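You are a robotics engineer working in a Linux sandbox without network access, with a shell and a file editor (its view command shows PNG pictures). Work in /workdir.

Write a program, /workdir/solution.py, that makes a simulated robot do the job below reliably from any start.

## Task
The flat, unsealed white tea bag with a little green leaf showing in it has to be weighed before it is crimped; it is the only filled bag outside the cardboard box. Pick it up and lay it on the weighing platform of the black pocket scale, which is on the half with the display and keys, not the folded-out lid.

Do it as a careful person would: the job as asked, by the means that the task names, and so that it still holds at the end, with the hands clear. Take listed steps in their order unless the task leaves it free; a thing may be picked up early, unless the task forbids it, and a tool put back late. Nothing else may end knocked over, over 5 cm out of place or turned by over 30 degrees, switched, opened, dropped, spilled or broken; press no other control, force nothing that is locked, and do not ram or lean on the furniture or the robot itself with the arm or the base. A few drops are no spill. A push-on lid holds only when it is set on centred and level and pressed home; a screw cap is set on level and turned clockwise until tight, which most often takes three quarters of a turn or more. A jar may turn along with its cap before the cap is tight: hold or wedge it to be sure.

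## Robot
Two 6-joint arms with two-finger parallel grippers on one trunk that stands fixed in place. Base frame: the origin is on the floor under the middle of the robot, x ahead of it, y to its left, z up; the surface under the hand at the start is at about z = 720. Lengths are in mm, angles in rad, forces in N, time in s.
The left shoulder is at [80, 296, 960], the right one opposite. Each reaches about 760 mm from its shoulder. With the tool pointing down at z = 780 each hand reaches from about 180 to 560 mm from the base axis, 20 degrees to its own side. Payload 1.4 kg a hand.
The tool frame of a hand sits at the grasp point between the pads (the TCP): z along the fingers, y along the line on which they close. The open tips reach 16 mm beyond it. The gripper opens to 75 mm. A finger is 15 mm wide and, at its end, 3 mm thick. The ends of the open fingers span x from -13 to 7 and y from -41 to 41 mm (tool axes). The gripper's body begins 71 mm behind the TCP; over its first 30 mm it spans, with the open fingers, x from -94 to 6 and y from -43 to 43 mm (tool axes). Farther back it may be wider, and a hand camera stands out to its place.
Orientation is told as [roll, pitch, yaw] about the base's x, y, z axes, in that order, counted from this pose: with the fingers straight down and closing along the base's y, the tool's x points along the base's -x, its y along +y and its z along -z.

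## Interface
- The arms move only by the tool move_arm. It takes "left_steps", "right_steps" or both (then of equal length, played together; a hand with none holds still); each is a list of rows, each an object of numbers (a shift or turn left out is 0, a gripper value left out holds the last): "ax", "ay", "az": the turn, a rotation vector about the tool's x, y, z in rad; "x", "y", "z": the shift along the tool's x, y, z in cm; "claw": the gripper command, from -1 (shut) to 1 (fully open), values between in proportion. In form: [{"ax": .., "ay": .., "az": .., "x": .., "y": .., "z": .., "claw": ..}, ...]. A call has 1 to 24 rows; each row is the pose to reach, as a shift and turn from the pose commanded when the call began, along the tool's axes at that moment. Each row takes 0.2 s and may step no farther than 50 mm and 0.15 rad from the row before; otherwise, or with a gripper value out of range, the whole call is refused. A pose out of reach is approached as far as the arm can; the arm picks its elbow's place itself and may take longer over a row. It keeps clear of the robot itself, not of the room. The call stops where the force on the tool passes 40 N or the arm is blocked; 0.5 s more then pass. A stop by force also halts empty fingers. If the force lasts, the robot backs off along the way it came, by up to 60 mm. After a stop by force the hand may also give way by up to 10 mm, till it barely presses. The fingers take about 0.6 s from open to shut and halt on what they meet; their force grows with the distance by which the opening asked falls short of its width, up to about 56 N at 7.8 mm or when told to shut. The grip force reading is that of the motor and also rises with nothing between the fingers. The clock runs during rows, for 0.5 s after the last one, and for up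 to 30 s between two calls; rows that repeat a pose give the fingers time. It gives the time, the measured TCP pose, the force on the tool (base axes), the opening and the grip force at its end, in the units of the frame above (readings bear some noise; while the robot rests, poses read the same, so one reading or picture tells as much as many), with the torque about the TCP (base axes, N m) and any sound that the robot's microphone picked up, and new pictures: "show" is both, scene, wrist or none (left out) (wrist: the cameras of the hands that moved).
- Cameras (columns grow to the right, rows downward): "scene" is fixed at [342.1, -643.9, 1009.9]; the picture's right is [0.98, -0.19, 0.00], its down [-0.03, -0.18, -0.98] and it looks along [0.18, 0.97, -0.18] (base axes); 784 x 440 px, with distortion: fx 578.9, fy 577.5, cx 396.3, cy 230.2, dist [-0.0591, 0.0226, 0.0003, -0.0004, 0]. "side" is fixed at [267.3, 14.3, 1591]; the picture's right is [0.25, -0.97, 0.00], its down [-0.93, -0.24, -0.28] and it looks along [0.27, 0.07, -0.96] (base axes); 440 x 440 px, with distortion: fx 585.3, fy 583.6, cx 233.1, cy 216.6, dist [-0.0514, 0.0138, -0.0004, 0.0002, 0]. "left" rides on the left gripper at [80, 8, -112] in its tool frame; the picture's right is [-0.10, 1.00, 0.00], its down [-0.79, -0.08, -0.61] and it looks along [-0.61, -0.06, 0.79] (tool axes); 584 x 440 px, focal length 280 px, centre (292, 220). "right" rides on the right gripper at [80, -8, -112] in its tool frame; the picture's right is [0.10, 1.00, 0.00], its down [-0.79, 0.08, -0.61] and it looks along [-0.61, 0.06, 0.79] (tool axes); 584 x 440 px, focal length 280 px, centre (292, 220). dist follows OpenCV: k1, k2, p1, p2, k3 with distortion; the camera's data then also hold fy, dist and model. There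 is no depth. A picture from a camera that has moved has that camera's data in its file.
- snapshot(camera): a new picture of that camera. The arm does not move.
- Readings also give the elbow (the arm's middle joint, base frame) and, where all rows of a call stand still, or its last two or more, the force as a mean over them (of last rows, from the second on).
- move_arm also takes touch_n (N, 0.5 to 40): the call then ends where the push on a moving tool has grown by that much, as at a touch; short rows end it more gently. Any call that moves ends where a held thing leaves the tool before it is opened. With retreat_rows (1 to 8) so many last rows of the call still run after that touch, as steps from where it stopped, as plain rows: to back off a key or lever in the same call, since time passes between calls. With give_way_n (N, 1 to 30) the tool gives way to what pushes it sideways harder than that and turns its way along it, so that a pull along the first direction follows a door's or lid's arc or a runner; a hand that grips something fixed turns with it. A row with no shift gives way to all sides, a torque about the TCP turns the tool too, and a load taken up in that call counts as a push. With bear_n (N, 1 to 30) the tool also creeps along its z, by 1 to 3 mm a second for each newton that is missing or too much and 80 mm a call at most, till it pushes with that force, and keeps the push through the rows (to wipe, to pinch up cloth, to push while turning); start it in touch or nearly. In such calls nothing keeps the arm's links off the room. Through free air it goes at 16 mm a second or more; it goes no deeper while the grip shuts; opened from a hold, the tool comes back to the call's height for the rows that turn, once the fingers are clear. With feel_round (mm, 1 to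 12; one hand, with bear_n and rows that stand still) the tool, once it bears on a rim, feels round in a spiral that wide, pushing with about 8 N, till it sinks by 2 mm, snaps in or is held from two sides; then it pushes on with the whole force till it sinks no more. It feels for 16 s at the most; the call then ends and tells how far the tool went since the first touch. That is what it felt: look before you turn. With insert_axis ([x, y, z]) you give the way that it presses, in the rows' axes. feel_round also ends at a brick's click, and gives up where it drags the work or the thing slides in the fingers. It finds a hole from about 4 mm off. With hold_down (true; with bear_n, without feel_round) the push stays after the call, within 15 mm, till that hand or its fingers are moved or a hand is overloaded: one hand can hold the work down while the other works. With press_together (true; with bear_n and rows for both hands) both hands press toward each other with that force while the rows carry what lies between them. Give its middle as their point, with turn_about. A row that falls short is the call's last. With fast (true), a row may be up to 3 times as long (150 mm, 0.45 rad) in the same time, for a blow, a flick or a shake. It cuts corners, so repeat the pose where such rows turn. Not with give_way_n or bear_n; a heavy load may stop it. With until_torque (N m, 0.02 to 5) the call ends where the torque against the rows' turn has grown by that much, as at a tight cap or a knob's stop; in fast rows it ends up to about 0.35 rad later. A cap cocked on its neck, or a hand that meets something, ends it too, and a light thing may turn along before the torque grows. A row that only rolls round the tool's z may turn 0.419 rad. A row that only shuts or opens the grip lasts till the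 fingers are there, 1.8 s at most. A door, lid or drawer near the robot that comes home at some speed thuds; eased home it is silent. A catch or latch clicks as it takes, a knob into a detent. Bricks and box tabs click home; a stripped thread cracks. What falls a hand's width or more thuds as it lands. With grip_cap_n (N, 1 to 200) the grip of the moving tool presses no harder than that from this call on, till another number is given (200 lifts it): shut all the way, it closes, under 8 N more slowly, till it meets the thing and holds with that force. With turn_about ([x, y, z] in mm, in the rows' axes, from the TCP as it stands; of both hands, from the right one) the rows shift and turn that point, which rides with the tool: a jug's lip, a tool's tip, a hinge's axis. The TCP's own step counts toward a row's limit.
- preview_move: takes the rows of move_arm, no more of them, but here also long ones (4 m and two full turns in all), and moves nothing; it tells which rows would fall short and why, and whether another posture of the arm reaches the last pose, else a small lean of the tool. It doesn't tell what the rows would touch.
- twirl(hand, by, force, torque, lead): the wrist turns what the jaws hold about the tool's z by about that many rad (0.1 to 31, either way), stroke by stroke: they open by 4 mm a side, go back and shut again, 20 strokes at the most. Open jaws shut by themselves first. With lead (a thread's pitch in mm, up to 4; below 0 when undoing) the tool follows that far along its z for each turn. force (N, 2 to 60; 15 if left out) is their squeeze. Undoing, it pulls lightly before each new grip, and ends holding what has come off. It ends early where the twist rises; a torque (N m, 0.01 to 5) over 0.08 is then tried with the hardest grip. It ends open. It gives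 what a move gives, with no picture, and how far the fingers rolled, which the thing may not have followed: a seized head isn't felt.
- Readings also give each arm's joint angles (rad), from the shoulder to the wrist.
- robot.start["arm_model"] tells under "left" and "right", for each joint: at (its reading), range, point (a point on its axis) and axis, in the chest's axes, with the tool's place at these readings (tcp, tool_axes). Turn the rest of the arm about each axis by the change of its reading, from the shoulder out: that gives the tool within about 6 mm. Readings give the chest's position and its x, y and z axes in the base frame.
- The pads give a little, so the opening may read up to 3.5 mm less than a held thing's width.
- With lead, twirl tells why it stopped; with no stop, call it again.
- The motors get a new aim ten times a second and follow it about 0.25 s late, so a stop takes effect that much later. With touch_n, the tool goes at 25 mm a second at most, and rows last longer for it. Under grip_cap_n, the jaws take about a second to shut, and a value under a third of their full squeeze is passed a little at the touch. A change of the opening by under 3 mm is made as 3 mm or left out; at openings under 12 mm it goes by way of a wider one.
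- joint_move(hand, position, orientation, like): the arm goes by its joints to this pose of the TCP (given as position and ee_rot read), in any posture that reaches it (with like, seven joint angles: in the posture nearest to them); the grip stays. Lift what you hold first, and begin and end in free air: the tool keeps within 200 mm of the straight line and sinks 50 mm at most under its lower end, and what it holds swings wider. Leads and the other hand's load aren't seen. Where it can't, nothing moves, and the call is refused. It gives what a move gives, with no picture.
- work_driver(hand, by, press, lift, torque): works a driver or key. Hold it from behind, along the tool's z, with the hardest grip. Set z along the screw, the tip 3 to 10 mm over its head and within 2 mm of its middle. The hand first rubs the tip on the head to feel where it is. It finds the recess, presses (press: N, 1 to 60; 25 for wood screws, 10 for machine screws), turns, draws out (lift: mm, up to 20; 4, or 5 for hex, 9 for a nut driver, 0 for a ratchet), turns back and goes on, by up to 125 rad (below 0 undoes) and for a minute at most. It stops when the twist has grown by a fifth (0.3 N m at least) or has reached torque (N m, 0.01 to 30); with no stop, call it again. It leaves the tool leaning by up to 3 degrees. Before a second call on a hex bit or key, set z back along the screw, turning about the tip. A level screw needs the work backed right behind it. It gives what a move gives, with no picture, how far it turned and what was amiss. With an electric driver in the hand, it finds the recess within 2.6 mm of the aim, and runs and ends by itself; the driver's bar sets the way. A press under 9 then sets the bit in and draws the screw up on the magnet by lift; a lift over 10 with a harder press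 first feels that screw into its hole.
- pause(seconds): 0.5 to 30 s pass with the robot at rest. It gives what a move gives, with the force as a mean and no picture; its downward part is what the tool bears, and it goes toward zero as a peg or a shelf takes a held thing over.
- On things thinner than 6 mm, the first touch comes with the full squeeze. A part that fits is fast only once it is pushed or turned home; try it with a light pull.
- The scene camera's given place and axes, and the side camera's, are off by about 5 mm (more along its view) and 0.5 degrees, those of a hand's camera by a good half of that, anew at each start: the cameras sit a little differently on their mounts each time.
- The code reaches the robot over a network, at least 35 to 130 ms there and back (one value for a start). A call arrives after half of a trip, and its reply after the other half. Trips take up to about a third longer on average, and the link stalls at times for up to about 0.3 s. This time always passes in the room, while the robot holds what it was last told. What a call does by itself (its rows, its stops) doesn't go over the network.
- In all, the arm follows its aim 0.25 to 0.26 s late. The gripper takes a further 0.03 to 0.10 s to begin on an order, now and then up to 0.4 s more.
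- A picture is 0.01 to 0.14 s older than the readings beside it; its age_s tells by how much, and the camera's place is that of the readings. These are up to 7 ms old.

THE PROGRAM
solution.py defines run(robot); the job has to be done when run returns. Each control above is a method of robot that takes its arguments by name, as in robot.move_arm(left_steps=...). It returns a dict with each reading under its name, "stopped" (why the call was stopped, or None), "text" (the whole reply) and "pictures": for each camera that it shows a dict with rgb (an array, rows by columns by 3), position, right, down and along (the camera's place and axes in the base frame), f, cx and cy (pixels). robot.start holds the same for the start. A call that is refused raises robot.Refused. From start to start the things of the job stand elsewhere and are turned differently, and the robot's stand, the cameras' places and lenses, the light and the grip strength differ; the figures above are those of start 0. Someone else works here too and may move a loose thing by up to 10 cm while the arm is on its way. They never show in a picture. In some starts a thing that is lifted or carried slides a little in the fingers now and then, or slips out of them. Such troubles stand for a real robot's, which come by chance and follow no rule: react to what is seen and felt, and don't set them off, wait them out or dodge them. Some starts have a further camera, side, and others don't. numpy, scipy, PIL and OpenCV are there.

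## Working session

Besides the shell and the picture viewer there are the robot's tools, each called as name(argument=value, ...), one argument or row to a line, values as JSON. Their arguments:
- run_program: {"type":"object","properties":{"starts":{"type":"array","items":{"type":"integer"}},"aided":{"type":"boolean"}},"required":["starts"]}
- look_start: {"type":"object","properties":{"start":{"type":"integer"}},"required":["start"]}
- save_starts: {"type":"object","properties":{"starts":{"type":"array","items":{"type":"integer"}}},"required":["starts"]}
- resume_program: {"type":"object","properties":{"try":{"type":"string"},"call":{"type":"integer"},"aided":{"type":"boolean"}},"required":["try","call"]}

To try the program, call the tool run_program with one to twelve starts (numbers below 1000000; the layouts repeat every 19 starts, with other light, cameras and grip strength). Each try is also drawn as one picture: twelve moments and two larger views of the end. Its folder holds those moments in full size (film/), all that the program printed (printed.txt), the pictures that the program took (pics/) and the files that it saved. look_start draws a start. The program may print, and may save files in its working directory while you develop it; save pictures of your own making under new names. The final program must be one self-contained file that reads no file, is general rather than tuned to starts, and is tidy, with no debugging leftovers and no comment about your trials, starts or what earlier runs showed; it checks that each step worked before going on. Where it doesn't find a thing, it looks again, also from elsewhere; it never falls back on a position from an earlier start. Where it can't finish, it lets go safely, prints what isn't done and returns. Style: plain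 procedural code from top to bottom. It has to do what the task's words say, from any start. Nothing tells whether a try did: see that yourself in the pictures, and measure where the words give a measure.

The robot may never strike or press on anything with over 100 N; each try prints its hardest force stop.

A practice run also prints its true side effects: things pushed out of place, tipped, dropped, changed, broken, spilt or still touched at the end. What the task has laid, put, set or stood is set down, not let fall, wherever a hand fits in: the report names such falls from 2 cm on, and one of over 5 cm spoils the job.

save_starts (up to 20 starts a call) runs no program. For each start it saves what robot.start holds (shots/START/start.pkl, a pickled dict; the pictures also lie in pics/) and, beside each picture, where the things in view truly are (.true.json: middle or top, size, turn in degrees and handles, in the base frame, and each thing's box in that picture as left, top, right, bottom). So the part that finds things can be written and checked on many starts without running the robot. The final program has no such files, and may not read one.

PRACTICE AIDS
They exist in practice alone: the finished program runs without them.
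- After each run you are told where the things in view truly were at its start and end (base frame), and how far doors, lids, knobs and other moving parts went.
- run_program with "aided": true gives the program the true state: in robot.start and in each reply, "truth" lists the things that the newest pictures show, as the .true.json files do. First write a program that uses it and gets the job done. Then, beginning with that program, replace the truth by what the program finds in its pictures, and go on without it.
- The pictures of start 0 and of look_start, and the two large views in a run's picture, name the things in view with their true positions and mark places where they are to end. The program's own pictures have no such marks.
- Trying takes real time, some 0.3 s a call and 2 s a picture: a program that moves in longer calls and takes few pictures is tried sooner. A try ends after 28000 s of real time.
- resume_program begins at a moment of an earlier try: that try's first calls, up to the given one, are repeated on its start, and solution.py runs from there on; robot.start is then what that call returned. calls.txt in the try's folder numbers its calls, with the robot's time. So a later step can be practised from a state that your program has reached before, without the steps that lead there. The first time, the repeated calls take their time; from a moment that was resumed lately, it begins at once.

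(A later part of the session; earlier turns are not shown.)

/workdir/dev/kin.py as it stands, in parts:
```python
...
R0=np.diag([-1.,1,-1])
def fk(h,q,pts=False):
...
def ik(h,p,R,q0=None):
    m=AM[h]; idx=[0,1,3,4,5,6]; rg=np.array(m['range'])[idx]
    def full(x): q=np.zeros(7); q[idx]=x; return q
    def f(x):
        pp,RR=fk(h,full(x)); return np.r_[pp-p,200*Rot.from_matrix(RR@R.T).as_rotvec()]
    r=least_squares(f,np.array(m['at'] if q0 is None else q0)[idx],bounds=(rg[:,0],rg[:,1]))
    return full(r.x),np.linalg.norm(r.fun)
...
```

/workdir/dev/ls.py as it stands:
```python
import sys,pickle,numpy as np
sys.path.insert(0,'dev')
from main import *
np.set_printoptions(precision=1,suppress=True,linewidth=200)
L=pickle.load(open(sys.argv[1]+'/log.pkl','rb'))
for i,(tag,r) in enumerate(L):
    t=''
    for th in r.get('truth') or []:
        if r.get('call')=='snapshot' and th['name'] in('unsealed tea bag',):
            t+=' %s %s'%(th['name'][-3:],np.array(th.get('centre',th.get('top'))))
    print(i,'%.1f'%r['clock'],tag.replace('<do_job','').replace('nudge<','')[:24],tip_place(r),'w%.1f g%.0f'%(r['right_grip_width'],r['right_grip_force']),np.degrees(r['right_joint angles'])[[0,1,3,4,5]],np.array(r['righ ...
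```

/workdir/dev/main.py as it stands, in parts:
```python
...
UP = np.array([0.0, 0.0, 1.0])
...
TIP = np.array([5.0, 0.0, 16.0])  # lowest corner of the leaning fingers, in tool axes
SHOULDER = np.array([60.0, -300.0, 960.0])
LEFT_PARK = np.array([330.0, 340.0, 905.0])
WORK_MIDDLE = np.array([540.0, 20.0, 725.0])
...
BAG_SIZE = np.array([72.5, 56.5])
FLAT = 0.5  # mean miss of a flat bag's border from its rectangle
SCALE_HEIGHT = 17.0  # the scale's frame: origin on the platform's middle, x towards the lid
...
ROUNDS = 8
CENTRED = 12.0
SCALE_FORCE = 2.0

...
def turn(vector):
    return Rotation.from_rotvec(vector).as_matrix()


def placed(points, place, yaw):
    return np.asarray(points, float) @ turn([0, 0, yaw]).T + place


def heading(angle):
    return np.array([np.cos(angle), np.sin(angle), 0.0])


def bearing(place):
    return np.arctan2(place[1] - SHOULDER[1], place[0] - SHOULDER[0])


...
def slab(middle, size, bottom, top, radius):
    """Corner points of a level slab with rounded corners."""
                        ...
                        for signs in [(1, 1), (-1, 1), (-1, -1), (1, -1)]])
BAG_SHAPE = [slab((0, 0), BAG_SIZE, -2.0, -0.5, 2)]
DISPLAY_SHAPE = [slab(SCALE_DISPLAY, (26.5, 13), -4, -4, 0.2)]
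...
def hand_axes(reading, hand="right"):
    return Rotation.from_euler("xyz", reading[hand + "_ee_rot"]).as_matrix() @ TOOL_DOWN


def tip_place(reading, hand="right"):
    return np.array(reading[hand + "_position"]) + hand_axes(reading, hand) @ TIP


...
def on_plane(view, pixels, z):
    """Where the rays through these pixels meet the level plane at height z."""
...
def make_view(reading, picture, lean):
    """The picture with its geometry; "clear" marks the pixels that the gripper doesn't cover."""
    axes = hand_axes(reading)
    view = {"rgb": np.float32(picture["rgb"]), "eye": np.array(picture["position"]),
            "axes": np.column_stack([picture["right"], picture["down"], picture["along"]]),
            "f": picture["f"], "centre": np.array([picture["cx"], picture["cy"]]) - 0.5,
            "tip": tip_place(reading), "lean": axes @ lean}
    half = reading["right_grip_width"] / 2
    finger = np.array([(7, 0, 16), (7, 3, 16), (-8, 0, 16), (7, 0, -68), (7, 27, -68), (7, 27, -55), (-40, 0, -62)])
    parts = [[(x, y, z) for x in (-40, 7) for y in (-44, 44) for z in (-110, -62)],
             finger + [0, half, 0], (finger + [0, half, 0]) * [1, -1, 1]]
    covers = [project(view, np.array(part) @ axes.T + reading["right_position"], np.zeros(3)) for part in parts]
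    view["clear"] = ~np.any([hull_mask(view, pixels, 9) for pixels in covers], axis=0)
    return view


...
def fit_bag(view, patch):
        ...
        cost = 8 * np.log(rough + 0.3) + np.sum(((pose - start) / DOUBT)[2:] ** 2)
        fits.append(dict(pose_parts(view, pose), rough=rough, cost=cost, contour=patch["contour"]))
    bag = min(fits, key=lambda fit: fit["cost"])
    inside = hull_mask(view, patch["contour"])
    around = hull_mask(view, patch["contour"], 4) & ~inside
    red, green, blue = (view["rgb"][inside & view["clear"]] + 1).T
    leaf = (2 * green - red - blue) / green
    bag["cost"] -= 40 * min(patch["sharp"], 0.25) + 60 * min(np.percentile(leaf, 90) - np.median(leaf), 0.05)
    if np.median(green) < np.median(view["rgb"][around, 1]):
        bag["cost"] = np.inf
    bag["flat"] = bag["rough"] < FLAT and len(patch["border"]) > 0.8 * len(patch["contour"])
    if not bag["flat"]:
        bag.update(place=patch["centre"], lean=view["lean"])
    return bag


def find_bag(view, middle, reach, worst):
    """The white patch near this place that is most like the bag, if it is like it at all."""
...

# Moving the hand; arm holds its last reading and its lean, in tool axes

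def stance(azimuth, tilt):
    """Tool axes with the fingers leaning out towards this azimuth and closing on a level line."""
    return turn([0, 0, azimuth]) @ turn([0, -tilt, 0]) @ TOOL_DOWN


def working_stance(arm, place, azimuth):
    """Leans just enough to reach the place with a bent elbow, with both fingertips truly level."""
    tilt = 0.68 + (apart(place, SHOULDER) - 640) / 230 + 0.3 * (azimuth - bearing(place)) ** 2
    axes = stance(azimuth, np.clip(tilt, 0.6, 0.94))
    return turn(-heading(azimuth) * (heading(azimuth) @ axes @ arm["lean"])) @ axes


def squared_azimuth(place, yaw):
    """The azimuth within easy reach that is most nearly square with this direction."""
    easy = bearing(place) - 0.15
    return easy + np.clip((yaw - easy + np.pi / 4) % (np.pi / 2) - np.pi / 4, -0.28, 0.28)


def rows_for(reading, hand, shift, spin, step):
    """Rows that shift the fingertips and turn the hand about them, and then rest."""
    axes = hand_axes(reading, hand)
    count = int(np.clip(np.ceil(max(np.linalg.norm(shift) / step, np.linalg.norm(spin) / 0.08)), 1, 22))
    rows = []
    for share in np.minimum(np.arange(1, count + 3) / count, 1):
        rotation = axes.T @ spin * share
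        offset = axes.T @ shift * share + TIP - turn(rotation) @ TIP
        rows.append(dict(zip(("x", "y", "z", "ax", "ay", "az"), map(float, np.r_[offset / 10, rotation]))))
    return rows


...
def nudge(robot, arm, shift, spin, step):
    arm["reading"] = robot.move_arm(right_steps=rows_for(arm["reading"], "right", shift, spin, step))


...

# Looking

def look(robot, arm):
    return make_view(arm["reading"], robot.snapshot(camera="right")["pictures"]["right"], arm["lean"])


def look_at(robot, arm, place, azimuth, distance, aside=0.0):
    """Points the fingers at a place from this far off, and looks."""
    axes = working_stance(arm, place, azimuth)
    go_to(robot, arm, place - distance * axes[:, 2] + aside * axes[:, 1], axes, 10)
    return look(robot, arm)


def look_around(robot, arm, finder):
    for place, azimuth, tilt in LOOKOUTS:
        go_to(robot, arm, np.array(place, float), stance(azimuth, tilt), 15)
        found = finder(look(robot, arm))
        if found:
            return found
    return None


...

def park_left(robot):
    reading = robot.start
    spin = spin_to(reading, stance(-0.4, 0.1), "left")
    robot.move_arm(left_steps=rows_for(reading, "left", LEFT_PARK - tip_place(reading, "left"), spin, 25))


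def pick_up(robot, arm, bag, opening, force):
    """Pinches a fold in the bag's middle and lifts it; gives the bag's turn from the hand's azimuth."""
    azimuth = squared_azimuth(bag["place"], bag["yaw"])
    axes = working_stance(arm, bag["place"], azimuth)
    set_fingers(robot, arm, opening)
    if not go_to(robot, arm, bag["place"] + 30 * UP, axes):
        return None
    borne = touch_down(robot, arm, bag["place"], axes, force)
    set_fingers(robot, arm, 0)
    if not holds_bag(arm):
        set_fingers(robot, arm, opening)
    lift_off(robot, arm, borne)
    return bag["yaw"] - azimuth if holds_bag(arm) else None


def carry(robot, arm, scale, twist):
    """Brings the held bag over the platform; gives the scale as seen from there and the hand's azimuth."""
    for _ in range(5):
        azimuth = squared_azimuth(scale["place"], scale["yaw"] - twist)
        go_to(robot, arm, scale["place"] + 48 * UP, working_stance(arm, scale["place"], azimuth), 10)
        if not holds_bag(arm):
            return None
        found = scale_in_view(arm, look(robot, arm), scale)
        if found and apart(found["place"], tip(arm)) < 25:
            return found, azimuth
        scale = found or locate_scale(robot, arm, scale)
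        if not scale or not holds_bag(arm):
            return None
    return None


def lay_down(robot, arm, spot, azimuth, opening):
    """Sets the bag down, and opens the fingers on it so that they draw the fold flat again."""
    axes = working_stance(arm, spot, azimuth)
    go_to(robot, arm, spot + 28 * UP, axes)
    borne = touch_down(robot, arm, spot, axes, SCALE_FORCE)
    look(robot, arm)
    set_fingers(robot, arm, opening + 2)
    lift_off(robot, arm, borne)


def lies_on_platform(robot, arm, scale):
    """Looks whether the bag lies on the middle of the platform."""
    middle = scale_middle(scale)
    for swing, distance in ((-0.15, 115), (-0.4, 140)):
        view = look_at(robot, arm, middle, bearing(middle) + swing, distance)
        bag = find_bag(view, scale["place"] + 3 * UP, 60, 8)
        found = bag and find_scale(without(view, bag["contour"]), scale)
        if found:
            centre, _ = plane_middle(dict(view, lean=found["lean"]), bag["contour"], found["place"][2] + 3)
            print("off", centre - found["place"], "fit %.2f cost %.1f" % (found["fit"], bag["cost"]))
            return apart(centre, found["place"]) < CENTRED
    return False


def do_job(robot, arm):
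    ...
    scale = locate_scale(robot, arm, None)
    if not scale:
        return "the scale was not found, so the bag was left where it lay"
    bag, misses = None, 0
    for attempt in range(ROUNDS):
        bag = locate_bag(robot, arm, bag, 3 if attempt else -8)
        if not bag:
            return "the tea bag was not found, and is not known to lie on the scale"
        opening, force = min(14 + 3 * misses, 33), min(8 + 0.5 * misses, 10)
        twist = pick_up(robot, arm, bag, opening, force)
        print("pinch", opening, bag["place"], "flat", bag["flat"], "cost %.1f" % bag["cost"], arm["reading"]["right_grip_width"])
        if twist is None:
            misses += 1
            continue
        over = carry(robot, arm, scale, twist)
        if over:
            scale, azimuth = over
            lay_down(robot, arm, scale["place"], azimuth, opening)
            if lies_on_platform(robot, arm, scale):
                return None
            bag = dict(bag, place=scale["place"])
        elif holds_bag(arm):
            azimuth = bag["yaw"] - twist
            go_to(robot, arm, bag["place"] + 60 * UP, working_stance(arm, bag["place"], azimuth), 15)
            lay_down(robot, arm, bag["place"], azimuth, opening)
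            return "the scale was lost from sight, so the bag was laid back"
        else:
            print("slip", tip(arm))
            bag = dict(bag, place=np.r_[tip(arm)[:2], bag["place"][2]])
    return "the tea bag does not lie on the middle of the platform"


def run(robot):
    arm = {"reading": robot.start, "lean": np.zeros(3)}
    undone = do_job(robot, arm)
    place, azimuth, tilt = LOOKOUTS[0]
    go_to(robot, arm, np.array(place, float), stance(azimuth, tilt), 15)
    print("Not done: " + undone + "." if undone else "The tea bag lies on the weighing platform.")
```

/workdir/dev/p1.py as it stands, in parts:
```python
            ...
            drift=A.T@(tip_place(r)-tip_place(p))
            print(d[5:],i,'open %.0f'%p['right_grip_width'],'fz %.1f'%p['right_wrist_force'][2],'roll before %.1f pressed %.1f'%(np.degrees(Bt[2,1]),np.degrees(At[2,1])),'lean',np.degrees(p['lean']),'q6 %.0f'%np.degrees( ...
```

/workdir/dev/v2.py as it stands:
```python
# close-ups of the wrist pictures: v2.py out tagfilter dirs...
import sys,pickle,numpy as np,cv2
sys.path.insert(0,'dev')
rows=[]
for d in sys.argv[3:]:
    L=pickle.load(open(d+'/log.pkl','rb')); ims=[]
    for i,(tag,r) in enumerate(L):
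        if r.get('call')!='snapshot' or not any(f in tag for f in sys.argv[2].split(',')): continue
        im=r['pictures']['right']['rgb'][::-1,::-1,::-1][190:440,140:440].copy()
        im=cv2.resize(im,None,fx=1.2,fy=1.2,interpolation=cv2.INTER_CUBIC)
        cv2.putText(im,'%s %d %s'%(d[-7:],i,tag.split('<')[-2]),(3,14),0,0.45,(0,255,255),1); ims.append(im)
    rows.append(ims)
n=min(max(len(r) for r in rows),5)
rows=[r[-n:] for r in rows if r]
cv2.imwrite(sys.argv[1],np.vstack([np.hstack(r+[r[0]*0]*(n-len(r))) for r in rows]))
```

```bash
cd /workdir && python dev/ls.py runs/010_start4 | sed -n 44,60p; echo; python dev/ls.py runs/010_start13 | sed -n 16,44p;  python dev/v2.py /tmp/v.png carry,lay_down,lies_on runs/010_start4 runs/010_start11 runs/010_start14; python - <<'EOF'
import pickle,cv2,numpy as np
L=pickle.load(open('/workdir/runs/010_start13/log.pkl','rb'))
ims=[cv2.resize(r['pictures']['right']['rgb'][::-1,::-1,::-1][190:440,140:440].copy(),None,fx=1.2,fy=1.2) for t,r in L if r.get('call')=='snapshot' and any(k in t for k in('carry','lay_down','lies_on'))][:3]
a=cv2.imread('/tmp/v.png'); b=np.hstack(ims); b=np.pad(b,((0,0),(0,a.shape[1]-b.shape[1]),(0,0)))
cv2.imwrite('/tmp/v.png',np.vstack([a,b]))
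EOF
```

```text
43 80.1 rise<lift_off<pick_up [521.9 160.2 759.6] w1.4 g51 [ 47.3  75.4  37.6  27.6 104.4] [-1.  -1.5 -1.7] 
44 81.7 go_to<lift_off<pick_up [506.9 145.5 789.4] w1.4 g51 [ 47.4  67.8  44.9  30.5 104.8] [ 5.2  5.5 -1.3] 
45 86.7 go_to<carry [665.3 -86.9 812.2] w1.4 g51 [17.3 67.5 41.2 31.4 81.4] [-11.2  -3.8  -0.5] 
46 87.9 go_to<carry [668.5 -89.7 809.1] w1.4 g51 [16.9 69.2 38.4 32.7 81.1] [-9.3 -2.3  0.3] 
47 87.9 look<carry [668.5 -89.7 809.1] w1.4 g51 [16.9 69.2 38.4 32.7 81.1] [-9.3 -2.3  0.3]  bag [ 657. -103.  785.]
48 92.2 go_to<lay_down [669.1 -98.2 767.9] w1.4 g51 [17.3 71.1 43.7 26.  84.4] [ 8.1  2.  -0.8] 
49 93.6 go_to<lay_down [673.8 -94.7 778.2] w1.4 g51 [17.7 70.3 43.7 25.3 85.3] [-0.1 -0.6 -1.6] 
50 94.8 go_to<lay_down [675.3 -92.9 785. ] w1.4 g51 [17.9 69.9 43.2 25.6 85.4] [ 9.9  3.1 -1.4] 
51 96.4 touch_down<lay_down [675.6 -93.1 777.1] w1.4 g51 [17.9 70.2 44.5 23.8 85.4] [8.4 2.5 0.2] 
52 98.0 touch_down<lay_down [675.  -93.3 771.5] w1.4 g51 [17.8 70.2 45.9 22.2 85.3] [-6.2 -2.7  0.7] 
53 99.4 touch_down<lay_down [678.1 -92.6 771.9] w1.4 g51 [17.8 70.7 45.1 22.1 85.3] [-0.2  0.4  1.4] 
54 99.4 look<lay_down [678.1 -92.6 771.9] w1.4 g51 [17.8 70.7 45.1 22.1 85.3] [-0.2  0.4  1.4]  bag [ 671. -110.  749.]
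55 100.7 set_fingers<lay_down [678.3 -92.8 771.9] w19.4 g0 [17.7 70.7 45.1 22.  85.1] [-0.2 -0.2  1.1] 
56 103.0 press<lift_off<lay_down [688.2 -89.3 783.1] w19.4 g0 [17.7 71.  43.3 21.1 85. ] [-5.9 -1.6  0.8] 
57 104.6 rise<lift_off<lay_down [692.5 -87.3 792.7] w19.4 g0 [17.8 70.7 42.3 21.3 85.1] [ 3.7  2.  -0.8] 
58 106.0 rise<lift_off<lay_down [694.8 -86.2 799.2] w19.4 g0 [17.8 70.4 41.8 21.4 85. ] [ 3.2  1.2 -1.5] 
59 107.4 go_to<lift_off<lay_down [678.4 -91.4 821.2] w19.4 g0 [17.8 67.3 40.7 29.5 85.1] [10.   2.1 -0.3] 

15 27.1 touch_down<pick_up [503.3 125.6 757.6] w14.0 g0 [ 46.   68.8  48.6  29.2 103.3] [-0.3 -0.1  0.2] 
16 28.7 touch_down<pick_up [499.5 121.4 740.9] w14.0 g0 [ 46.   69.8  50.   28.1 103.5] [-4.5 -4.8  1.3] 
17 33.1 press<touch_down<pick_up [494.1 118.  729.3] w14.0 g0 [ 46.1  72.7  45.8  32.2 103.3] [-5.1 -4.5 12.5] 
18 34.8 press<touch_down<pick_up [494.1 117.9 728.9] w14.0 g0 [ 46.2  72.7  45.9  32.1 103.6] [ 1.6  2.5 13. ] 
19 36.6 set_fingers<pick_up [494.9 118.8 728.7] w1.2 g58 [ 46.2  72.6  46.2  31.5 103.6] [ 2.6  2.  14.1] 
20 41.0 press<lift_off<pick_up [506.4 127.8 732.7] w1.2 g58 [ 46.   75.2  40.9  32.2 103.8] [-2.5 -0.9  3.2] 
21 42.6 rise<lift_off<pick_up [508.  128.5 733.7] w1.2 g58 [ 46.   75.1  40.9  31.9 103.7] [-0.6 -1.   1.5] 
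22 44.2 rise<lift_off<pick_up [507.1 127.6 736.6] w1.2 g58 [ 45.9  74.8  40.8  32.7 103.7] [ 0.5  1.1 -2.4] 
23 45.8 rise<lift_off<pick_up [509.8 130.9 746.9] w1.2 g58 [ 45.9  74.1  40.1  33.  103.6] [ 0.6  1.  -1. ] 
24 47.4 go_to<lift_off<pick_up [497.2 120.5 783.2] w1.2 g58 [ 46.1  67.7  43.8  37.9 103.5] [ 2.4  0.2 -2.1] 
25 48.6 go_to<lift_off<pick_up [496.8 120.  782.7] w1.2 g58 [ 46.1  67.7  43.8  38.  103.5] [-0.6 -1.2 -0.6] 
26 49.9 go_to<lift_off<pick_up [495.2 119.8 782.8] w1.2 g58 [ 46.2  67.8  43.6  38.4 103.5] [-3.9 -4.9  1. ] 
27 51.1 go_to<lift_off<pick_up [495.9 120.1 781.4] w1.2 g58 [ 46.1  67.9  43.8  38.  103.5] [2.2 0.7 2.8] 
28 55.5 go_to<carry [629.9 -95.1 797.7] w0.8 g58 [20.1 61.8 52.9 30.7 93.3] [-5.5 -2.8  1. ] 
29 55.5 look<carry [629.9 -95.1 797.7] w0.8 g58 [20.1 61.8 52.9 30.7 93.3] [-5.5 -2.8  1. ]  bag [635. -96. 784.]
30 59.7 go_to<lay_down [640.3 -95.1 777.7] w0.8 g58 [20.1 67.4 46.5 32.  94. ] [-8.5 -2.3  1.8] 
31 61.3 touch_down<lay_down [642.2 -94.5 769.1] w0.8 g58 [20.1 68.5 46.2 31.  94. ] [1.8 0.1 3. ] 
32 62.9 touch_down<lay_down [641.3 -95.2 757.5] w0.8 g58 [20.1 69.4 47.2 29.4 94.3] [-1.5 -0.5  2.5] 
33 64.9 press<touch_down<lay_dow [638.2 -96.5 748. ] w0.8 g58 [20.2 70.3 47.1 29.5 94.5] [-0.6  0.   2.1] 
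34 66.5 press<touch_down<lay_dow [637.9 -97.1 746.6] w0.8 g58 [20.1 70.4 47.2 29.4 94.4] [0.4 0.5 3.8] 
35 66.5 look<lay_down [637.9 -97.1 746.6] w0.8 g58 [20.1 70.4 47.2 29.4 94.4] [0.4 0.5 3.8]  bag [644. -98. 744.]
36 67.9 set_fingers<lay_down [637.3 -97.  746.4] w15.8 g0 [20.1 70.4 47.2 29.5 94.3] [-5.4 -2.2  3.3] 
37 69.9 press<lift_off<lay_down [637.9 -97.1 747.7] w15.8 g0 [20.1 70.4 47.  29.6 94.3] [-2.7 -1.2  0.9] 
38 71.5 rise<lift_off<lay_down [638.8 -97.2 752.1] w15.8 g0 [20.  70.3 46.2 30.5 94.3] [ 0.5  0.2 -1.2] 
39 72.9 rise<lift_off<lay_down [641.4 -96.4 760. ] w15.8 g0 [20.  69.6 46.1 30.6 94.3] [ 4.2  1.8 -1.4] 
40 74.5 go_to<lift_off<lay_down [641.1 -96.  799.3] w15.8 g0 [20.1 66.1 44.1 35.6 94.3] [ 6.9  2.4 -1.5] 
41 75.7 go_to<lift_off<lay_down [637.2 -96.6 803. ] w15.8 g0 [20.1 66.1 42.9 37.9 94.3] [-5.4 -1.2  0.7] 
42 76.9 go_to<lift_off<lay_down [637.8 -96.8 799. ] w15.8 g0 [20.1 66.2 43.7 36.8 94.3] [-7.2 -2.2 -0.2] 
43 79.3 go_to<look_at<lies_on_pl [ 548.5 -100.   834.6] w15.8 g0 [23.4 41.  81.8 24.9 95.7] [ 5.2  1.6 -0.5] 
```

View /tmp/v.png

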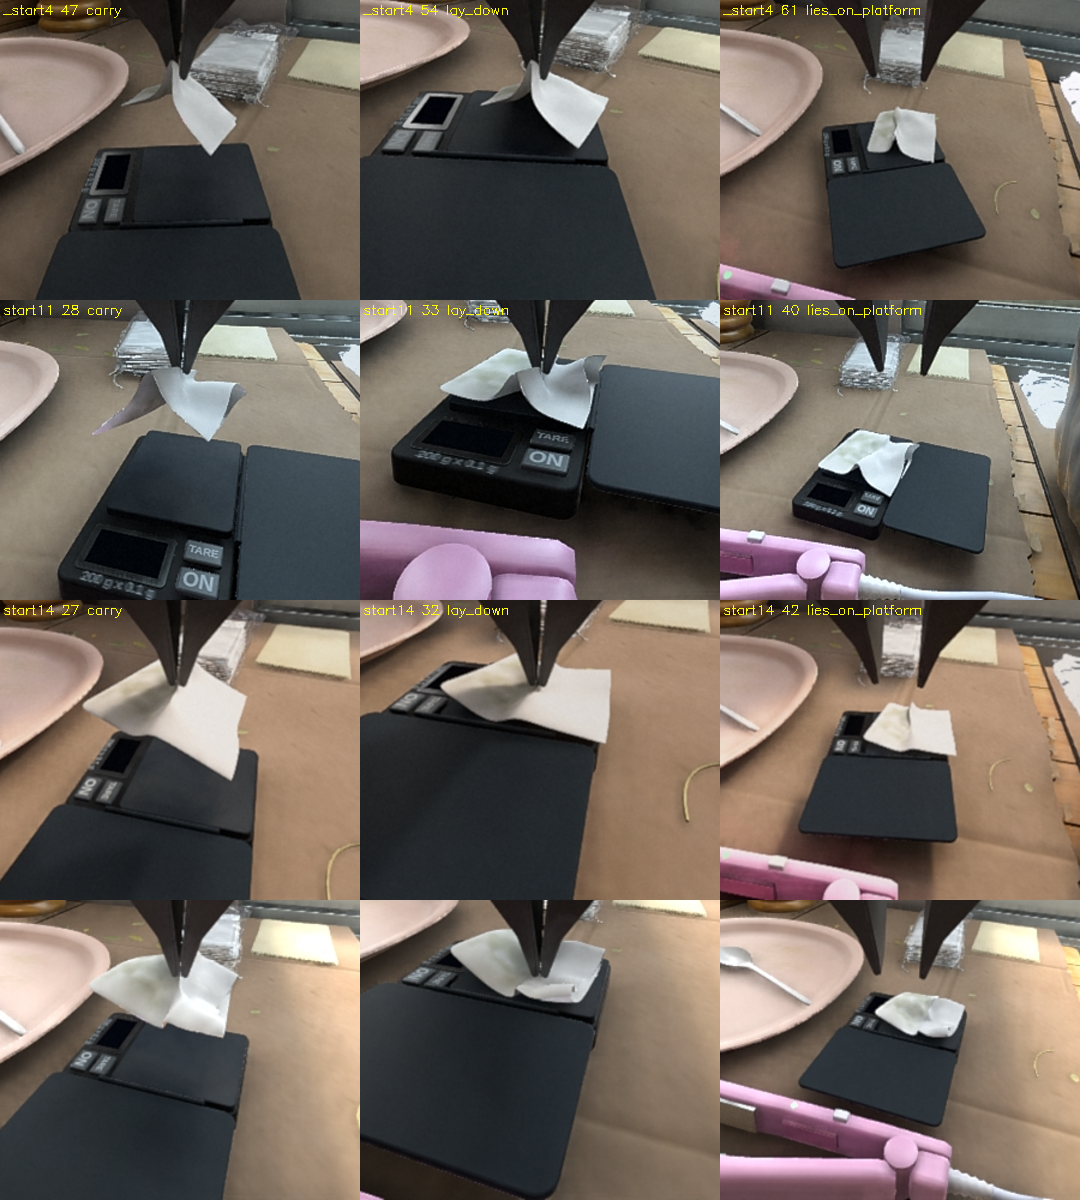

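```bash
cd /workdir && cat > dev/c1.py <<'EOF'
import sys,pickle,numpy as np
sys.path.insert(0,'dev')
from main import *
import kin
np.set_printoptions(precision=1,suppress=True,linewidth=200,sign=' ',floatmode='fixed')
L=pickle.load(open(sys.argv[1]+'/log.pkl','rb')); r=L[0][1]
P=np.array(r['right_position']); A=hand_axes(r); ix=[0,1,3,4,5,6]; qp=np.array(r['right_joint angles'])
for i,(tag,r) in enumerate(L[1:],1):
    rows=r['kw'].get('right_steps')
    if not rows: continue
    w=rows[-1]; P=P+A@(10*np.array([w.get(k,0) for k in 'xyz'])); A=A@turn([w.get(k,0) for k in('ax','ay','az')])
    if r['stopped']: P=np.array(r['right_position']); A=hand_axes(r)
    q=np.array(r['right_joint angles']); p0,R0=kin.fk('right',q)
    qc,res=kin.ik('right',p0+P-r['right_position'],A@hand_axes(r).T@R0,q)
    print('%3d %-18s'%(i,tag.replace('nudge<','')[:18]),'cmd-meas',P+A@TIP-tip_place(r),'dq',np.degrees(qc-q)[ix],'moved',np.degrees(q-qp)[[1,3,4]],'fz %.1f'%r['right_wrist_force'][2],'%.0f'%res); qp=q
EOF
python dev/c1.py runs/010_start4 | sed -n '1,16p;36,60p'
```

```text
  2 set_fingers<do_job cmd-meas [-0.2  0.0  0.0] dq [ 0.0 -0.0  0.0 -0.0  0.0  0.0] moved [ 0.0  0.0  0.0] fz -0.3 0
  3 go_to<look_around< cmd-meas [ 1.4  1.2 -1.3] dq [ 0.1  0.6 -0.7  0.2  0.3 -0.3] moved [ 20.9 -17.6 -23.8] fz 0.1 0
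  5 go_to<look_at<loca cmd-meas [ 3.0 -0.8 -5.1] dq [-0.2  0.6  0.2 -1.2 -0.1 -0.1] moved [  7.1  -0.1 -22.6] fz 0.5 0
  7 go_to<look_around< cmd-meas [-1.1  2.5  8.8] dq [ 0.2 -1.3  0.3  0.0 -0.1  0.5] moved [-4.8 -0.2 21.5] fz -2.0 0
  8 go_to<look_around< cmd-meas [-1.0  0.8  8.1] dq [ 0.1 -1.1  0.2  0.3 -0.1  0.4] moved [-1.7 -0.5  1.3] fz -1.0 0
 10 go_to<look_at<loca cmd-meas [ 0.3  3.1 -2.1] dq [ 0.2  0.6 -0.5 -0.3  0.3  0.5] moved [ 10.2   1.4 -24.4] fz 1.3 0
 11 go_to<look_at<loca cmd-meas [-0.4  2.2 -3.0] dq [ 0.3  0.8 -0.7  0.2  0.3  0.0] moved [ 1.6 -0.3 -1.1] fz 0.8 0
 13 go_to<look_at<loca cmd-meas [ 0.6  1.2 -4.5] dq [-0.0  0.9 -0.7 -0.1 -0.3 -0.2] moved [ 6.3 -5.3 -3.4] fz 1.4 0
 15 set_fingers<pick_u cmd-meas [ 0.3  1.0 -4.1] dq [-0.0  0.8 -0.7  0.2 -0.2  0.1] moved [ 0.1 -0.1 -0.1] fz 1.0 0
 16 go_to<pick_up<do_j cmd-meas [-1.0 -1.0 -7.5] dq [-0.1  1.5 -1.7  1.3 -0.2  0.2] moved [ 11.1 -18.3   6.5] fz 1.3 0
 17 touch_down<pick_up cmd-meas [ 0.2 -1.0 -6.1] dq [-0.1  1.3 -1.5  0.9  0.0  0.4] moved [ 1.4 -0.3  0.0] fz 1.1 0
 18 touch_down<pick_up cmd-meas [ 0.7 -2.5 -9.0] dq [-0.2  1.2 -0.5 -0.1  0.1  0.2] moved [ 1.1 -0.2 -1.3] fz 1.3 0
 19 touch_down<pick_up cmd-meas [ -0.5  -4.3 -11.0] dq [-0.2  0.9  0.4 -0.6  0.2  0.1] moved [ 0.3  0.3 -0.9] fz 0.0 0
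 20 press<touch_down<p cmd-meas [-33.1 -38.8 -67.1] dq [-0.3  4.9  1.8  4.4 -0.3  0.2] moved [ 1.8 -2.4  1.8] fz 11.4 0
 21 set_fingers<pick_u cmd-meas [-34.2 -37.3 -66.9] dq [-0.3  4.8  2.2  3.9 -0.9  0.0] moved [ 0.1 -0.2  0.3] fz 11.1 0
 22 set_fingers<pick_u cmd-meas [-35.3 -38.6 -67.0] dq [-0.3  4.4  2.9  3.9 -0.8  0.0] moved [ 0.4 -0.9  0.3] fz 11.1 0
 44 go_to<lift_off<pic cmd-meas [-0.0  2.6  8.7] dq [ 0.2 -0.8 -0.1  0.3  0.2  0.2] moved [-7.6  7.3  2.9] fz -1.3 0
 45 go_to<carry<do_job cmd-meas [ 0.6 -1.4 -1.8] dq [-0.3  0.8 -1.3  0.9 -0.6 -0.3] moved [-0.3 -3.7  0.9] fz -0.5 0
 46 go_to<carry<do_job cmd-meas [-1.8 -2.5 -8.4] dq [-0.3  1.2 -1.0  0.9 -0.7 -0.4] moved [ 1.7 -2.8  1.3] fz 0.3 0
 48 go_to<lay_down<do_ cmd-meas [ 3.1  2.2  7.4] dq [ 0.2 -0.5 -0.2 -0.2  0.2 -0.4] moved [ 1.9  5.3 -6.7] fz -0.8 0
 49 go_to<lay_down<do_ cmd-meas [  3.5   3.4  13.0] dq [ 0.3 -1.2  0.0 -0.2  0.2 -0.4] moved [-0.8  0.0 -0.7] fz -1.6 0
 50 go_to<lay_down<do_ cmd-meas [  2.5   2.7  11.8] dq [ 0.2 -1.4  0.7 -0.6  0.0 -0.3] moved [-0.4 -0.5  0.3] fz -1.4 0
 51 touch_down<lay_dow cmd-meas [ 1.7  2.2  7.7] dq [ 0.1 -0.9  0.5 -0.5 -0.2 -0.1] moved [ 0.3  1.3 -1.8] fz 0.2 0
 52 touch_down<lay_dow cmd-meas [ 1.3  1.9  1.3] dq [ 0.0  0.3 -0.7  0.2 -0.3 -0.1] moved [ 0.0  1.4 -1.6] fz 0.7 0
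 53 touch_down<lay_dow cmd-meas [-2.3  1.0 -8.8] dq [ 0.0  1.0 -0.4  0.1 -0.4  0.0] moved [ 0.5 -0.8 -0.1] fz 1.4 0
 55 set_fingers<lay_do cmd-meas [-2.4  1.2 -8.8] dq [ 0.1  1.0 -0.3  0.0 -0.3  0.1] moved [ 0.0  0.0 -0.1] fz 1.1 0
 56 press<lift_off<lay cmd-meas [ 2.5  2.5  0.4] dq [ 0.1  0.8 -1.3  0.1 -0.2  0.1] moved [ 0.3 -1.8 -0.9] fz 0.8 0
 57 rise<lift_off<lay_ cmd-meas [ 3.0  2.1  9.9] dq [ 0.0 -0.7 -0.2 -0.2 -0.2  0.2] moved [-0.3 -1.0  0.2] fz -0.8 0
 58 rise<lift_off<lay_ cmd-meas [  2.7   1.6  12.9] dq [ 0.0 -1.3  0.3 -0.3 -0.0  0.1] moved [-0.3 -0.5  0.1] fz -1.5 0
 59 go_to<lift_off<lay cmd-meas [  2.3   0.1  11.2] dq [ 0.0 -0.9 -0.4  0.4  0.2 -0.0] moved [-3.1 -1.1  8.1] fz -0.3 0
 60 go_to<look_at<lies cmd-meas [-3.7 -0.1  4.3] dq [ 0.2 -1.4  1.6 -0.5  0.4  0.3] moved [-22.0  29.4   0.8] fz 0.9 0
 62 go_to              cmd-meas [-3.1  0.8  6.0] dq [ 0.2 -0.8 -0.0  0.8 -0.3  0.1] moved [-7.6  4.0 16.9] fz 0.1 0
```

```bash
cd /workdir && cp dev/main.py dev/main_v1.py && python - <<'EOF'
s=open('dev/main.py').read()
old=s[s.index("def rows_for(reading, hand, shift, spin, step):"):s.index("# Looking\n")]
new='''def rows_between(start, goal, step):
    """Rows that take the fingertips straight from one aim (place, axes) to another, and then rest."""
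    shift = start[1].T @ (goal[0] - start[0])
    spin = Rotation.from_matrix(start[1].T @ goal[1]).as_rotvec()
    count = int(np.clip(np.ceil(max(np.linalg.norm(shift) / step, np.linalg.norm(spin) / 0.08)), 1, 22))
    rows = []
    for share in np.minimum(np.arange(1, count + 3) / count, 1):
        offset = shift * share + TIP - turn(spin * share) @ TIP
        rows.append(dict(zip(("x", "y", "z", "ax", "ay", "az"), map(float, np.r_[offset / 10, spin * share]))))
    return rows


def tip(arm):
    return tip_place(arm["reading"])


def holds_bag(arm):
    return 0.15 < arm["reading"]["right_grip_width"] < 5


def set_fingers(robot, arm, opening):
    arm["reading"] = robot.move_arm(right_steps=[{"claw": opening / 37.5 - 1}] * 2)


def go_to(robot, arm, place, axes, step=15):
    """Aims the fingertips at a place; tells whether they got there, give or take the joints' friction."""
    arm["reading"] = reading = robot.move_arm(right_steps=rows_between(arm["aim"], (place, axes), step))
    arm["aim"] = (tip(arm), hand_axes(reading)) if reading["stopped"] else (place, axes)
    return np.linalg.norm(place - tip(arm)) < 25


def touch_down(robot, arm, spot, axes):
    """Lowers the tips onto what lies at the spot, till they lag behind their aim more than friction makes them."""
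    for _ in range(14):
        place, aim_axes = arm["aim"]
        lag, height = tip(arm)[2] - place[2], tip(arm)[2] - spot[2]
        if lag > (14 if height < 8 else 22):
            return True
        if height < -25:
            break
        shift = np.r_[0.7 * (spot - tip(arm))[:2], -np.clip(height - 2, 4, 12)]
        go_to(robot, arm, place + shift, axes @ hand_axes(arm["reading"]).T @ aim_axes, 6)
        if arm["reading"]["stopped"]:
            break
    return False


def press(robot, arm, force):
    """Bends the soft arm's aim so that the tips bear straight down without skidding."""
    out = heading(bearing(tip(arm)))
    place = tip(arm) - 8 * UP - force * (6.2 * UP + 4.8 * out)
    go_to(robot, arm, place, turn(force * 0.02 * np.cross(UP, out)) @ arm["aim"][1], 5)


def lift_off(robot, arm):
    """Lets up, then rises from the shoulder alone at first, so that the tips don't drag while that joint sticks."""
    spot, axes = tip(arm), hand_axes(arm["reading"])
    go_to(robot, arm, spot, axes, 5)
    radius = spot - SHOULDER
    swing = turn(np.cross(radius, UP) * 24 / np.sum(radius[:2] ** 2))
    go_to(robot, arm, SHOULDER + swing @ radius, swing @ axes, 6)
    go_to(robot, arm, spot + 60 * UP, axes, 10)


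'''
s=s.replace(old,new)
s=s.replace("# Moving the hand; arm holds its last reading and its lean, in tool axes","# Moving the hand; arm holds its last reading, its aim, and its lean in tool axes")
s=s.replace("aside * axes[:, 1], axes, 10)","aside * axes[:, 1], axes)").replace("stance(azimuth, tilt), 15)","stance(azimuth, tilt))")
old=s[s.index("def park_left(robot):"):s.index("def carry(robot")]
new='''def park_left(robot):
    start = tip_place(robot.start, "left"), hand_axes(robot.start, "left")
    robot.move_arm(left_steps=rows_between(start, (LEFT_PARK, stance(-0.4, 0.1)), 25))


def pick_up(robot, arm, bag, opening):
    """Pinches a fold in the bag's middle and lifts it; gives the bag's turn from the hand's azimuth."""
    azimuth = squared_azimuth(bag["place"], bag["yaw"])
    axes = working_stance(arm, bag["place"], azimuth)
    set_fingers(robot, arm, opening)
    if not go_to(robot, arm, bag["place"] + 28 * UP, axes):
        return None
    if touch_down(robot, arm, bag["place"], axes):
        press(robot, arm, PINCH_FORCE)
        set_fingers(robot, arm, 0)
        if arm["reading"]["right_grip_width"] < FOLD:
            set_fingers(robot, arm, opening)
    lift_off(robot, arm)
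    return bag["yaw"] - azimuth if holds_bag(arm) else None


'''
s=s.replace(old,new)
s=s.replace('working_stance(arm, scale["place"], azimuth), 10)','working_stance(arm, scale["place"], azimuth))')
s=s.replace('''    borne = touch_down(robot, arm, spot, axes, SCALE_FORCE)
    look(robot, arm)
    set_fingers(robot, arm, opening + 2)
    lift_off(robot, arm, borne)''','''    if touch_down(robot, arm, spot, axes):
        press(robot, arm, SCALE_FORCE)
    look(robot, arm)
    set_fingers(robot, arm, opening + 2)
    lift_off(robot, arm)''')
s=s.replace('''        opening, force = min(14 + 3 * misses, 33), min(8 + 0.5 * misses, 10)
        twist = pick_up(robot, arm, bag, opening, force)''','''        opening = min(18 + 5 * misses, 33)
        twist = pick_up(robot, arm, bag, opening)''')
s=s.replace('working_stance(arm, bag["place"], azimuth), 15)','working_stance(arm, bag["place"], azimuth))')
s=s.replace('''            print("slip", tip(arm))
''','''            print("slip", tip(arm))
            set_fingers(robot, arm, opening)
''')
s=s.replace('''    arm = {"reading": robot.start, "lean": np.zeros(3)}''','''    arm = {"reading": robot.start, "aim": (tip_place(robot.start), hand_axes(robot.start)), "lean": np.zeros(3)}''')
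s=s.replace('''CENTRED = 12.0
SCALE_FORCE = 2.0''','''CENTRED = 17.0
PINCH_FORCE = 7.0
SCALE_FORCE = 1.5
FOLD = 0.8  # least opening of fingers that have caught a fold''')
s=s.replace('found["place"][2] + 3)','found["place"][2] + 4)')
s=s.replace('BAG_SHAPE = [slab((0, 0), BAG_SIZE, -2.0, -0.5, 2)]','BAG_SHAPE = [placed(slab((0, 0), BAG_SIZE, -2.0, -0.5, 2) @ turn([0, BAG_SLOPE, 0]), 0, 0)]')
s=s.replace('BAG_SHAPE = [placed(slab((0, 0), BAG_SIZE, -2.0, -0.5, 2) @ turn([0, BAG_SLOPE, 0]), 0, 0)]','BAG_SHAPE = [slab((0, 0), BAG_SIZE, -2.0, -0.5, 2) @ turn([0, BAG_SLOPE, 0])]')
s=s.replace('FLAT = 0.5 ','BAG_SLOPE = 0.02  # it rises towards the end with the leaf, its x\nFLAT = 0.5 ')
s=s.replace('''    if np.median(green) < np.median(view["rgb"][around, 1]):''','''    spots = on_plane(view, np.argwhere(inside & view["clear"])[:, ::-1], patch["centre"][2])
    if (spots[leaf >= np.percentile(leaf, 85)].mean(0) - patch["centre"]) @ heading(bag["yaw"]) < 0:
        bag["yaw"] += np.pi
    if np.median(green) < np.median(view["rgb"][around, 1]):''')
open('dev/main.py','w').write(s)
EOF
cat > dev/t3.py <<'EOF'
import sys,pickle,numpy as np,glob
sys.path.insert(0,'dev')
import main, main_v1
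from main import *
np.set_printoptions(precision=1,suppress=True,linewidth=200)
print(BAG_SHAPE[0][[1,7,13]])
for d in sorted(glob.glob('runs/009*')+glob.glob('runs/010*')):
    L=pickle.load(open(d+'/log.pkl','rb')); out=[]
    for i,(tag,r) in enumerate(L[:16]):
        if r.get('call')=='snapshot' and 'look_at<locate_bag' in tag:
            v=make_view(r,r['pictures']['right'],r['lean'])
            a=main_v1.find_bag(v,WORK_MIDDLE,280,-8); b=find_bag(v,WORK_MIDDLE,280,-8)
            out.append('yaw %.0f dlean %s dpos %s'%(np.degrees(b['yaw'])%360,np.degrees(hand_axes(r).T@(b['lean']-a['lean'])),b['place']-a['place']))
    print(d[5:],out)
EOF
python dev/t3.py; cat dev/main.py dev/dbg.py > solution.py
```

```text
[[ 36.3  26.2   0.2]
 [-34.2  28.2  -1.2]
 [-36.2 -26.2  -1.2]]
009_start1 ['yaw 99 dlean [-0.6 -0.2  0.6] dpos [ 0.4  1.3 -0.2]', 'yaw 99 dlean [-0.7 -0.2  0.6] dpos [0.1 0.7 0.1]']
009_start3 ['yaw 100 dlean [-0.6 -0.1  0.6] dpos [ 0.2  1.2 -0.2]', 'yaw 99 dlean [-0.6 -0.1  0.6] dpos [ 0.1  0.7 -0.1]']
009_start4 ['yaw 100 dlean [-0.7 -0.1  0.5] dpos [ 0.1  1.1 -0. ]', 'yaw 101 dlean [-0.6 -0.1  0.5] dpos [ 0.1  0.7 -0.2]']
009_start5 ['yaw 99 dlean [-0.6 -0.2  0.6] dpos [ 0.2  1.1 -0.1]', 'yaw 98 dlean [-0.7 -0.2  0.7] dpos [0.  0.7 0. ]']
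010_start11 ['yaw 100 dlean [-0.6 -0.   0.4] dpos [ 0.1  1.1 -0.3]', 'yaw 100 dlean [-0.6 -0.1  0.5] dpos [ 0.   0.7 -0.1]']
010_start13 ['yaw 98 dlean [-0.6 -0.1  0.4] dpos [0.  0.9 0. ]', 'yaw 98 dlean [-0.7 -0.1  0.5] dpos [ 0.1  0.7 -0.1]']
010_start14 ['yaw 100 dlean [-0.5 -0.1  0.4] dpos [-0.1  0.9  0. ]', 'yaw 100 dlean [-0.6 -0.   0.5] dpos [ 0.1  0.6 -0.1]']
010_start15 ['yaw 98 dlean [-0.6 -0.1  0.5] dpos [ 0.1  1.  -0.2]', 'yaw 98 dlean [-0.7 -0.1  0.5] dpos [ 0.1  0.7 -0.1]']
010_start16 ['yaw 101 dlean [-0.6 -0.1  0.6] dpos [ 0.1  1.1 -0.2]', 'yaw 101 dlean [-0.6 -0.1  0.6] dpos [ 0.2  0.7 -0.1]']
010_start4 ['yaw 101 dlean [-0.5 -0.1  0.4] dpos [ 0.2  0.9 -0.2]', 'yaw 101 dlean [-0.7 -0.1  0.5] dpos [ 0.1  0.7 -0.2]']
```

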